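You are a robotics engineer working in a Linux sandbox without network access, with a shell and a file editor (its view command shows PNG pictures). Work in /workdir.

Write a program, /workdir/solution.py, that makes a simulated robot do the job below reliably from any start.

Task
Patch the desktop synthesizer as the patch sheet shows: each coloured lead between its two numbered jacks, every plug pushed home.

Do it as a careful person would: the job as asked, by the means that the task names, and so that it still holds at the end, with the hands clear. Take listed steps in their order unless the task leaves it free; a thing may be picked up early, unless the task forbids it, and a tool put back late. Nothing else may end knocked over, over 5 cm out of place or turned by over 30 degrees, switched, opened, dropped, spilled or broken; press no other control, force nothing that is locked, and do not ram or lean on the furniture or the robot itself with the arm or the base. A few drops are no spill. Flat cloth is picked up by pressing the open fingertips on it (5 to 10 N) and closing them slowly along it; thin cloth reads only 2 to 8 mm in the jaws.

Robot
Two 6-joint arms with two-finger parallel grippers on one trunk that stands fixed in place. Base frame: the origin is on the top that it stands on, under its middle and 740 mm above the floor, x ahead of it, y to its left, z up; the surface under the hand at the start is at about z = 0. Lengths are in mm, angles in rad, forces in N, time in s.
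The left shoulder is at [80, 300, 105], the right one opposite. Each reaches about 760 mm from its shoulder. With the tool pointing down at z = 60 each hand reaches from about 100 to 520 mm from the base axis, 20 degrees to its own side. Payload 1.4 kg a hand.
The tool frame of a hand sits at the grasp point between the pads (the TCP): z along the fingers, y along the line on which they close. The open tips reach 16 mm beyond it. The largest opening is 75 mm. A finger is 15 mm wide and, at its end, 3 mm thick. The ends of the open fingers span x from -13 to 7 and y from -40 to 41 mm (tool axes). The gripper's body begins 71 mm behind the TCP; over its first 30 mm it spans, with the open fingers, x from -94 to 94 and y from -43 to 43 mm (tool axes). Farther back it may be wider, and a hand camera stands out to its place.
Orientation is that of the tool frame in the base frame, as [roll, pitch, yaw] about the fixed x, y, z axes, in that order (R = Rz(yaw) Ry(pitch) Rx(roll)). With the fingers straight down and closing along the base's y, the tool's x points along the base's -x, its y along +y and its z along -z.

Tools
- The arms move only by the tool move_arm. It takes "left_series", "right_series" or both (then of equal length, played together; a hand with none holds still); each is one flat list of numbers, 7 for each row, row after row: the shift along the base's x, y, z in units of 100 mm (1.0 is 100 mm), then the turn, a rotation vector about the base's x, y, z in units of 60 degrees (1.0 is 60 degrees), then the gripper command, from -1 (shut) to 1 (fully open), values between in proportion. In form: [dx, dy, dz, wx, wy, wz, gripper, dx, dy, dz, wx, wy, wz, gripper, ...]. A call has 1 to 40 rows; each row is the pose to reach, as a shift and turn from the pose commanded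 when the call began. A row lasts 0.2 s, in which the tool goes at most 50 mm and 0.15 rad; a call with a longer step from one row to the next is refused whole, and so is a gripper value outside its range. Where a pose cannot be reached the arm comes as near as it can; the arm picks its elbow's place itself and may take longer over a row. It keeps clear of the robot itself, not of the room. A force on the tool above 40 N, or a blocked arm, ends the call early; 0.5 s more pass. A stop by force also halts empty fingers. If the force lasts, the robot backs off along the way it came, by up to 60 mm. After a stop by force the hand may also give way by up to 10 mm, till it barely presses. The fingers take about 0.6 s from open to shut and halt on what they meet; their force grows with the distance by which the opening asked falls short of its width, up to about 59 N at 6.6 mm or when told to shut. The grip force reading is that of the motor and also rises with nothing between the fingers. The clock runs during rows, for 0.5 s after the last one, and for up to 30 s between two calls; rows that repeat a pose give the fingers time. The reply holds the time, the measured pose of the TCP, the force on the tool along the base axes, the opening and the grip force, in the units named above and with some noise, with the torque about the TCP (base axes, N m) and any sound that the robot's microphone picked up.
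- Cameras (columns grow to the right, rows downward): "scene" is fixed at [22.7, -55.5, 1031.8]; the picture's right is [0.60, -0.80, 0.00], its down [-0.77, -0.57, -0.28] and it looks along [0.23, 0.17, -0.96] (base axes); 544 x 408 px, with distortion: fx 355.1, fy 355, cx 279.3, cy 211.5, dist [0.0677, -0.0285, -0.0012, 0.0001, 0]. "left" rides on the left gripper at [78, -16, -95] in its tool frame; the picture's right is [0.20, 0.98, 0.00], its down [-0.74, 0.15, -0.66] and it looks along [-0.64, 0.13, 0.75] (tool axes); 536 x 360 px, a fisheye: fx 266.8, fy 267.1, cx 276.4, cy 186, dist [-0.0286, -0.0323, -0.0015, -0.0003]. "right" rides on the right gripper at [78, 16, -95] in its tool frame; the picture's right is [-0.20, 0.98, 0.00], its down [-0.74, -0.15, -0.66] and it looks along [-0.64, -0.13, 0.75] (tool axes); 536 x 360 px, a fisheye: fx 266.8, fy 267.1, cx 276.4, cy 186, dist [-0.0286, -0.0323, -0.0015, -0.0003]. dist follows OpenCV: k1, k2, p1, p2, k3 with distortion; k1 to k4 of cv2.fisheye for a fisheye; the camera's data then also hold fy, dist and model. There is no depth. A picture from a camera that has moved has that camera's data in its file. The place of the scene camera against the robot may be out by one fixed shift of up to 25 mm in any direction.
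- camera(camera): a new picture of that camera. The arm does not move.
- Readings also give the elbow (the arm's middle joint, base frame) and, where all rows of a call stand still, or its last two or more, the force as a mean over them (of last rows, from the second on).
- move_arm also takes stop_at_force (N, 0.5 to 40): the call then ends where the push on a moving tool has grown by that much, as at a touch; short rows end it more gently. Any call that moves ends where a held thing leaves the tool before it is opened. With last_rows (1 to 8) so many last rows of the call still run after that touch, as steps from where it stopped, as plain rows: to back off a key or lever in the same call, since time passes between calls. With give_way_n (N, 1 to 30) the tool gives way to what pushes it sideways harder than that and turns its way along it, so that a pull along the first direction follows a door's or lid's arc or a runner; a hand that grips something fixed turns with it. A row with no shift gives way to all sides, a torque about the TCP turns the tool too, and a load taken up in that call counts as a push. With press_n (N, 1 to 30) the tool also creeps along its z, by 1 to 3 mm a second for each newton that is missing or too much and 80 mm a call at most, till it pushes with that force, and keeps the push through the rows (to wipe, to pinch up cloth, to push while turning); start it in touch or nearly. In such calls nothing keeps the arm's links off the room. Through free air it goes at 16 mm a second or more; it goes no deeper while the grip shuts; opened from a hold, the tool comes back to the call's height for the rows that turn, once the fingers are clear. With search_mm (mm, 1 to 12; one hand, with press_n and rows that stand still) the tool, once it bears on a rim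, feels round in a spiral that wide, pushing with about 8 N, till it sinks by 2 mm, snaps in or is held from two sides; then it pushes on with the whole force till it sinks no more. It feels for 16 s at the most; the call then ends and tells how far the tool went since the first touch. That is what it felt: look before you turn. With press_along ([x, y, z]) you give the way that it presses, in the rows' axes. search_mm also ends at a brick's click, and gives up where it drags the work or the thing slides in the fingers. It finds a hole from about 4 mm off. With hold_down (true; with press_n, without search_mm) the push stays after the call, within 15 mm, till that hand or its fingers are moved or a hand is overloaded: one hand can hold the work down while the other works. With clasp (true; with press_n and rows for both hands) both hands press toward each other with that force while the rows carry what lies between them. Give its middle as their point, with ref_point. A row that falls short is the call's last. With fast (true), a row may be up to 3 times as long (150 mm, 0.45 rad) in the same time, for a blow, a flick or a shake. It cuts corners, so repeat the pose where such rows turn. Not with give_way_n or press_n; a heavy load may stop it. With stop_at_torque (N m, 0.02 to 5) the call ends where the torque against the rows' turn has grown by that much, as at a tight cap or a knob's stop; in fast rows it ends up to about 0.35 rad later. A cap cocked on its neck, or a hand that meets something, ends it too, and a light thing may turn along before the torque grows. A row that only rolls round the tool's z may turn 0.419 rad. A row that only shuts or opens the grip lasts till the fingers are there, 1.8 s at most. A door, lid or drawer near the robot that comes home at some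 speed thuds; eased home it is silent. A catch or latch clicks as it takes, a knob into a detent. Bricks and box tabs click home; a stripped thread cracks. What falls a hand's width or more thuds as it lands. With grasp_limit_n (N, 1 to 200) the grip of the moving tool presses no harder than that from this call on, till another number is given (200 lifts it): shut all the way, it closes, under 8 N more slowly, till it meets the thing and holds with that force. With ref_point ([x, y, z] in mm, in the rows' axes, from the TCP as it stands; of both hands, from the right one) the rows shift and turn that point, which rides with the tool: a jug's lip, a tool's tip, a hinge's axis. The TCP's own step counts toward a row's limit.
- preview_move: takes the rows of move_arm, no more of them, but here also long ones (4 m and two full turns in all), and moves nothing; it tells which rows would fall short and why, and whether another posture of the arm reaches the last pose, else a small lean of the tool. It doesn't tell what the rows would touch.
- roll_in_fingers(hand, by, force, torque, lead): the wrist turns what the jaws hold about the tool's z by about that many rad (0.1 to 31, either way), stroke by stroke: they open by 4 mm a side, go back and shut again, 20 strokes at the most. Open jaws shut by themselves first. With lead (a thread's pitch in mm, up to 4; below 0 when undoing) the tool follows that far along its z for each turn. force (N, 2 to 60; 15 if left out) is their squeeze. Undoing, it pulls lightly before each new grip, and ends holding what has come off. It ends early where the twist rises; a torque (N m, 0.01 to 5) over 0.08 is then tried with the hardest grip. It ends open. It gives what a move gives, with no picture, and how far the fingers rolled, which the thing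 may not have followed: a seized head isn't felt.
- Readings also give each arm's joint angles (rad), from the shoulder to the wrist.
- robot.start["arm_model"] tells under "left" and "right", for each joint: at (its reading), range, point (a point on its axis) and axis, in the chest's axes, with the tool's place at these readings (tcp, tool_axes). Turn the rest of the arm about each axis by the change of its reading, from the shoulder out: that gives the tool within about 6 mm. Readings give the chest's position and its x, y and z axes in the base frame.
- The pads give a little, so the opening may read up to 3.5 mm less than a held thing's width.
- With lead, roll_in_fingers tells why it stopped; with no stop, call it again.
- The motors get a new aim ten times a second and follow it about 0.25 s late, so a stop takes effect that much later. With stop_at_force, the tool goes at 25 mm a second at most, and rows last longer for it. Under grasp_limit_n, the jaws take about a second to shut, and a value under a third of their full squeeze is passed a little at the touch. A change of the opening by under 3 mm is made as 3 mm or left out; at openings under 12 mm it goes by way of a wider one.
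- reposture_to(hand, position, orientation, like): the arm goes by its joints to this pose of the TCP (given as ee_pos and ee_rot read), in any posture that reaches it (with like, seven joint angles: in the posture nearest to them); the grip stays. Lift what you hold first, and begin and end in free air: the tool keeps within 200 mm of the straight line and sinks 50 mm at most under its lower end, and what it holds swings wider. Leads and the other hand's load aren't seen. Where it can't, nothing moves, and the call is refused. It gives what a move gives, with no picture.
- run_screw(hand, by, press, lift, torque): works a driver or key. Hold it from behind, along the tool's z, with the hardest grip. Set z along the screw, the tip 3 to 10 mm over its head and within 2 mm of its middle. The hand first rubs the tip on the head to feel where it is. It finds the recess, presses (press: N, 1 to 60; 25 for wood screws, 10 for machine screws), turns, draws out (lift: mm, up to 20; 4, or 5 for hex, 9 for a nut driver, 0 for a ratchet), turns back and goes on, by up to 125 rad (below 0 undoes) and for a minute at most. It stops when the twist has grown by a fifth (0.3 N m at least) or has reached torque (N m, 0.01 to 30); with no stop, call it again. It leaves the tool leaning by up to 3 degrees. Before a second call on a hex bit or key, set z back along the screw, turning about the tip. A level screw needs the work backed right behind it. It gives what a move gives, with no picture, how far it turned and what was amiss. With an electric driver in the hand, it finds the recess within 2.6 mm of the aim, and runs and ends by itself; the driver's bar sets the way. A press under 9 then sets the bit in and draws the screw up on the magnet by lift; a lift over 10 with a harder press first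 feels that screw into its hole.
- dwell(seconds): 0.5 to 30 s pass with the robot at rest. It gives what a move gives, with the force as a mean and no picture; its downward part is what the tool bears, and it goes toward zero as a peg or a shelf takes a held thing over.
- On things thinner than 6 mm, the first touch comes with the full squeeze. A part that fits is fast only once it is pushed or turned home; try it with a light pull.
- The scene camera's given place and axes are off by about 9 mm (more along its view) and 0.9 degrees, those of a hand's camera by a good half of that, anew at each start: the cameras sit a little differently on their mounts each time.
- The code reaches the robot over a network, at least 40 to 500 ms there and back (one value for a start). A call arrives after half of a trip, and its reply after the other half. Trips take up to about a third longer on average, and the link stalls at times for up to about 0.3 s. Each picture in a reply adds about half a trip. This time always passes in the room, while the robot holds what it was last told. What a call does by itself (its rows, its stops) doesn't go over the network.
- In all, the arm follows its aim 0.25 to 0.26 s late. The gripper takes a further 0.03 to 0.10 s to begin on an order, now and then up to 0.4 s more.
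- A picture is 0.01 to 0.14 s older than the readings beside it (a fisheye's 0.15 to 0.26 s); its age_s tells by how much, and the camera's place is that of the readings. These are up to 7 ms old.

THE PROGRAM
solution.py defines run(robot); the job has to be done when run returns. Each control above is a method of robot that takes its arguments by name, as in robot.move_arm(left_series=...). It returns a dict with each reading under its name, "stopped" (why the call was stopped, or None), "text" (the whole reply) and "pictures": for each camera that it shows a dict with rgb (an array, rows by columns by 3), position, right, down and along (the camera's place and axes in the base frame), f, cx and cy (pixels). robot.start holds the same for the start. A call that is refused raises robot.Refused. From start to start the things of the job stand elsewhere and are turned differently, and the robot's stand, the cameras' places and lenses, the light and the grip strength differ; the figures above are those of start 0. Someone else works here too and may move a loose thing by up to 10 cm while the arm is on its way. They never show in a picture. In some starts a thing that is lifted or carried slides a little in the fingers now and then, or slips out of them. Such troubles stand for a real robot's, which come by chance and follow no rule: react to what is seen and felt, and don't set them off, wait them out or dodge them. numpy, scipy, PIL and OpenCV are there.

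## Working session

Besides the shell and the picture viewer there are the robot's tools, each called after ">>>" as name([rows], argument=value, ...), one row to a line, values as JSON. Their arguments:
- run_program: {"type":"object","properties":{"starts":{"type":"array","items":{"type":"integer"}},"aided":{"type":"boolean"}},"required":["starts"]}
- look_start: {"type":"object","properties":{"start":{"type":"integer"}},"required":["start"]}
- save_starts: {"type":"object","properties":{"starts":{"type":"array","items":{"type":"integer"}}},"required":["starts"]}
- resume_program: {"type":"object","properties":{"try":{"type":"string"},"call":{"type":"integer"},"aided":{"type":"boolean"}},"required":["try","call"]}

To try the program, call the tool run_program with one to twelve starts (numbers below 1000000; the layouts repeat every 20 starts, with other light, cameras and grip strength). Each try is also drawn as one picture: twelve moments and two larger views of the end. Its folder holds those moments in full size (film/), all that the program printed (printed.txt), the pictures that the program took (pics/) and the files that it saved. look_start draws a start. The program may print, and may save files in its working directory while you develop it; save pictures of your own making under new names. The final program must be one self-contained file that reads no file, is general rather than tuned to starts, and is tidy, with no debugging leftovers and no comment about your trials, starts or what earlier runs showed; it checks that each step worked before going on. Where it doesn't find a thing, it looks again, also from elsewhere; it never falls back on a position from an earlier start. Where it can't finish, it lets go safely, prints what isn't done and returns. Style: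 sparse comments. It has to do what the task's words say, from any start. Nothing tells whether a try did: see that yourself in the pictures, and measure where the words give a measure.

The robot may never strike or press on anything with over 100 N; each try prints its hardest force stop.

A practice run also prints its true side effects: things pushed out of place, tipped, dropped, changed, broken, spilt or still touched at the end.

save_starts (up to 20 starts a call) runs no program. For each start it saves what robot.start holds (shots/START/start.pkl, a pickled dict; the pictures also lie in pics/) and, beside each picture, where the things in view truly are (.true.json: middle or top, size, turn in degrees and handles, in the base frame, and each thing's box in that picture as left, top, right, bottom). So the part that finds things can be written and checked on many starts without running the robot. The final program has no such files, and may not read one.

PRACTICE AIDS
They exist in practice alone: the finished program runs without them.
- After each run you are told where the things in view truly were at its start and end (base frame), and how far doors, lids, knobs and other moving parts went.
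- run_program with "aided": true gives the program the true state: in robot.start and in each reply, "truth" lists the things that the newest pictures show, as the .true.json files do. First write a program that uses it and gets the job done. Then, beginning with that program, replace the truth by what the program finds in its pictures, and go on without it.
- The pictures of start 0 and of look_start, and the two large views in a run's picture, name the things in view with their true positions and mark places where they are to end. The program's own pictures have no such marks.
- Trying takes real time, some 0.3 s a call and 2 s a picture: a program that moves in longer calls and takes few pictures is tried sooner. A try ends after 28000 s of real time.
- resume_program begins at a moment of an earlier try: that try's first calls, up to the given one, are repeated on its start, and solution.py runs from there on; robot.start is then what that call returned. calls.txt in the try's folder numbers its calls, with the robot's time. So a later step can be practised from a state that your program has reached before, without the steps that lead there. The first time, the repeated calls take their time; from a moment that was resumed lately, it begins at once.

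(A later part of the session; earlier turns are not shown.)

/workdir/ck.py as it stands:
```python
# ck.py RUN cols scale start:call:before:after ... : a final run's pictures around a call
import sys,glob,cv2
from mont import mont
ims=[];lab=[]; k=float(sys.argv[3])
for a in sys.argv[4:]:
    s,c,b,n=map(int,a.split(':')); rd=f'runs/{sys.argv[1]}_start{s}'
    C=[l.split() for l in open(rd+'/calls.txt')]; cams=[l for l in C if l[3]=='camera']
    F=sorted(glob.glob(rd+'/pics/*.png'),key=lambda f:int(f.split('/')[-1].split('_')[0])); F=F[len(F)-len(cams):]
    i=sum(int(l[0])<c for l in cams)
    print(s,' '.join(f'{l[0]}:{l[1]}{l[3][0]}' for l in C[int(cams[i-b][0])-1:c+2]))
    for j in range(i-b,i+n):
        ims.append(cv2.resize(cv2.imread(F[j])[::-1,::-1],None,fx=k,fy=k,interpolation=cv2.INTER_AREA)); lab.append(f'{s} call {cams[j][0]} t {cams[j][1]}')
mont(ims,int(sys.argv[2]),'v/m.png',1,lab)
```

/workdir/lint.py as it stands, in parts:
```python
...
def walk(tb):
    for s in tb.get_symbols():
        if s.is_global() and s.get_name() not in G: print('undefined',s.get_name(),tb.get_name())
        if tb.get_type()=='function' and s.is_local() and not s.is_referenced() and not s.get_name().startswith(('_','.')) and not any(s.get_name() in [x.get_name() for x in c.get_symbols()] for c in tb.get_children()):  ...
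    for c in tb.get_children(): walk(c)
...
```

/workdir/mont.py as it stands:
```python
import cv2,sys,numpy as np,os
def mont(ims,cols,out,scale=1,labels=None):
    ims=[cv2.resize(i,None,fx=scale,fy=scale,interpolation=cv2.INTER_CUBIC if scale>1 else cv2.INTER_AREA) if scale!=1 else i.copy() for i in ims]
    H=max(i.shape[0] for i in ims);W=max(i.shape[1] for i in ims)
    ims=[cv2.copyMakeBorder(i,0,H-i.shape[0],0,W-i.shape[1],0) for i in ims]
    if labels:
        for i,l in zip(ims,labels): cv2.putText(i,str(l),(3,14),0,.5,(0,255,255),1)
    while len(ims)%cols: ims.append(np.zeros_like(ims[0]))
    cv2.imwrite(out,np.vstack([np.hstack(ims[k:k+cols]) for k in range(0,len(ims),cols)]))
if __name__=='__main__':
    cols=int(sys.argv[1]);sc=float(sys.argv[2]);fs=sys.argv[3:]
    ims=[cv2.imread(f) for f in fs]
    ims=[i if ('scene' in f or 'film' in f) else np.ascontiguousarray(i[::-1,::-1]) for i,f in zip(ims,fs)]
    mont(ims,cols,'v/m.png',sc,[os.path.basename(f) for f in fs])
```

View /workdir/v/a.png

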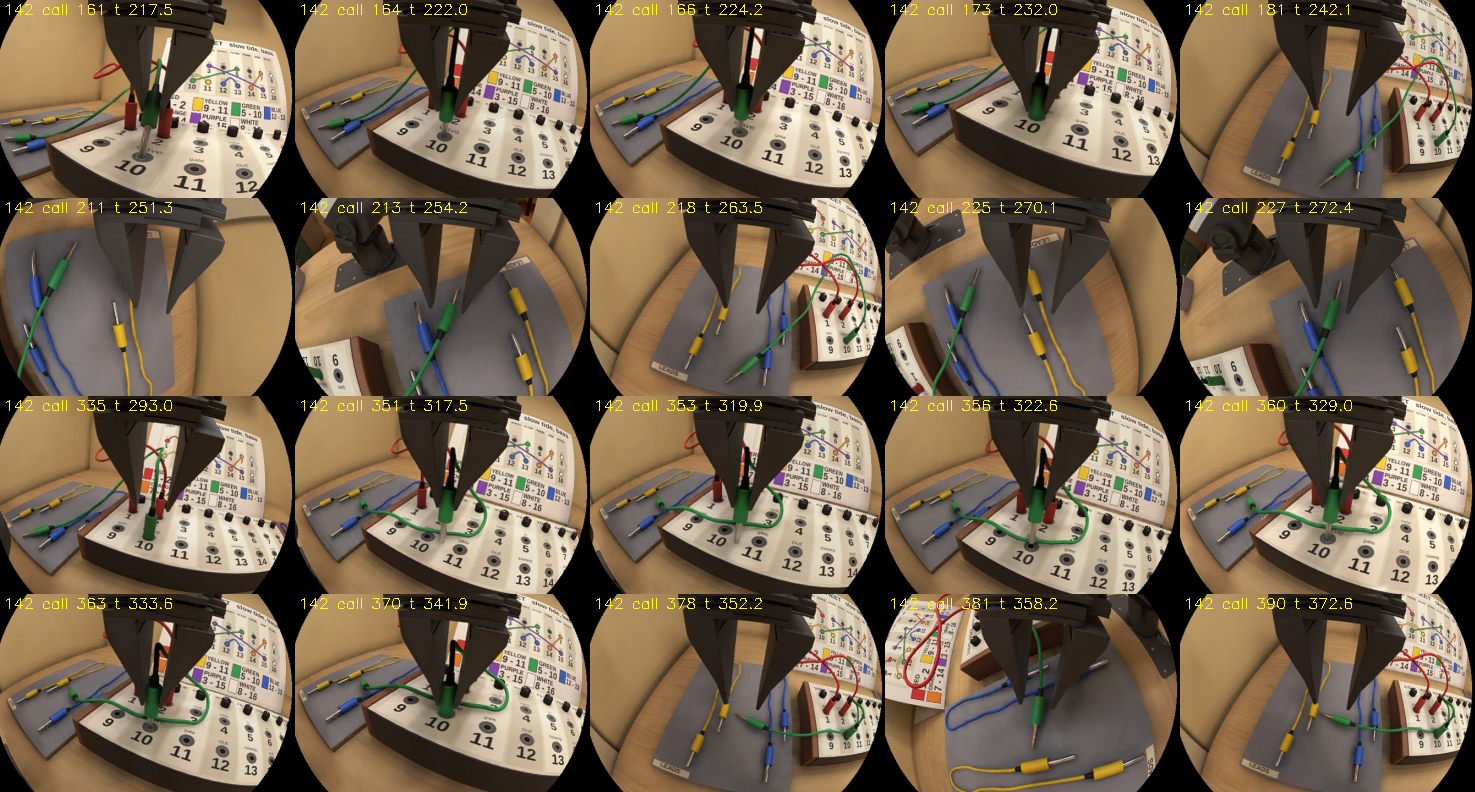

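View /workdir/v/m.png

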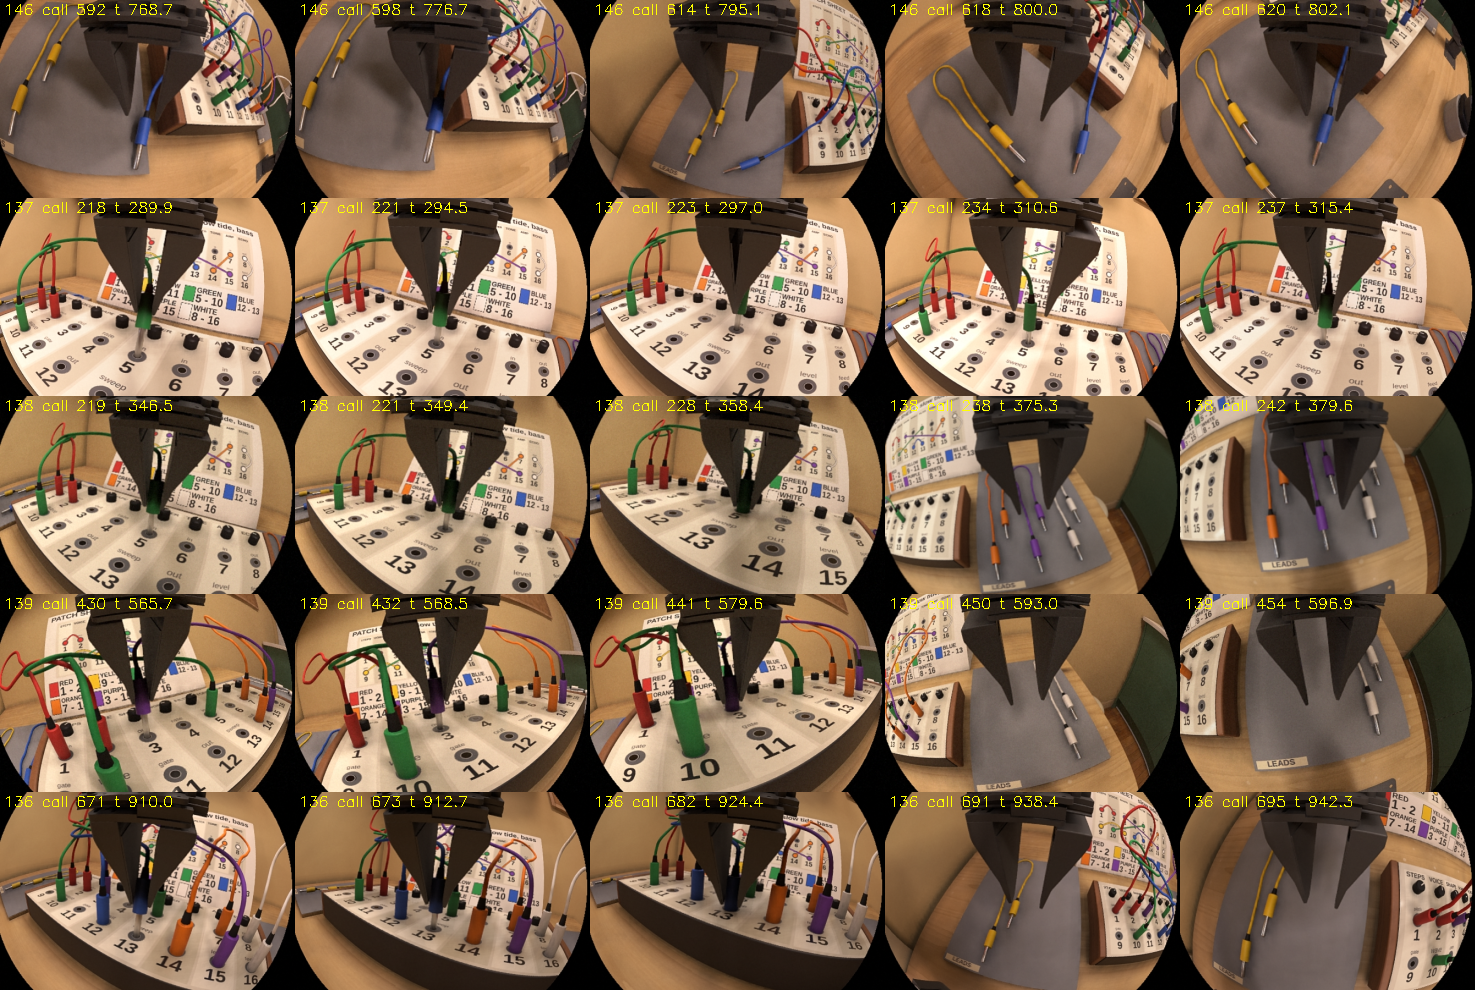

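```bash
cd /workdir; python - <<'E'
import ast,re
s=open('solution.py').read(); t=ast.parse(s)
names=[n.name for n in ast.walk(t) if isinstance(n,(ast.FunctionDef,ast.ClassDef))]
names+=[a.asname or a.name for n in ast.walk(t) if isinstance(n,(ast.Import,ast.ImportFrom)) for a in n.names]
names+=[x.id for n in t.body if isinstance(n,ast.Assign) for x in ast.walk(n.targets[0]) if isinstance(x,ast.Name)]
print('unused:',[n for n in names if len(re.findall(r'\b'+n+r'\b',s))<2 and n not in('run','__init__')])
print('file access / debug:',re.findall(r'open\(|pickle|imwrite|imread|dbg|truth|TODO',s)); print([l.strip() for l in s.split('\n') if 'print(' in l])
E
awk '$4=="camera" && $2>440 && $2<640 {printf "%s:%s ",$1,$2}' runs/029_start140/calls.txt; python ck.py 029 5 0.55 140:290:0:15 | cut -c1-10
```

```text
unused: []
file access / debug: []
["print(f'Setback with the {colour} lead at jack {jack}: the plug would not go in')", "print(f'Setback with the {colour} lead at jack {jack}: {why}')", "print('Not done:', why)", "print(f'Not done: the {colour} lead is not home in jack {jack}')"]
293:442.5 299:451.4 307:459.0 309:462.1 312:466.1 318:475.4 325:491.4 329:496.1 331:498.6 337:507.3 345:514.4 347:517.4 350:521.1 356:530.4 359:535.6 365:543.7 373:555.5 377:559.8 379:562.3 385:571.2 392:578.2 394:581.1 397:584.5 407:598.5 410:603.8 417:613.6 425:626.0 429:631.3 431:633.8 140 291:44
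```

View /workdir/v/m.png

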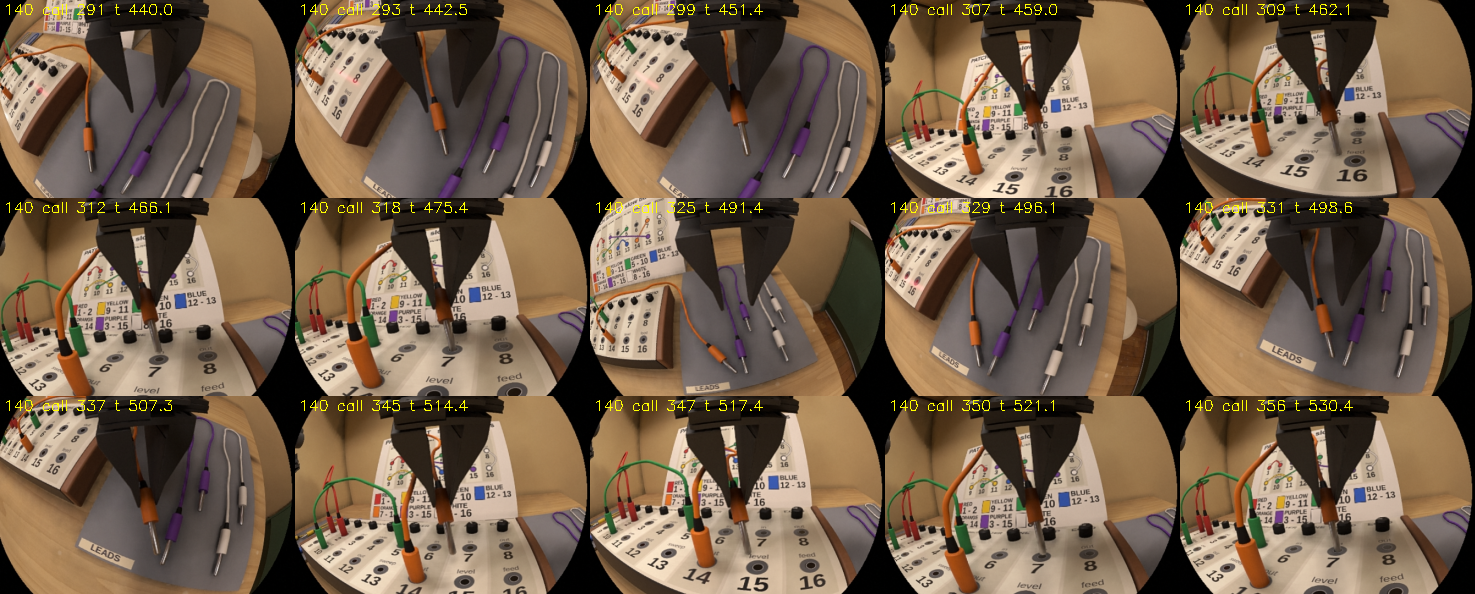

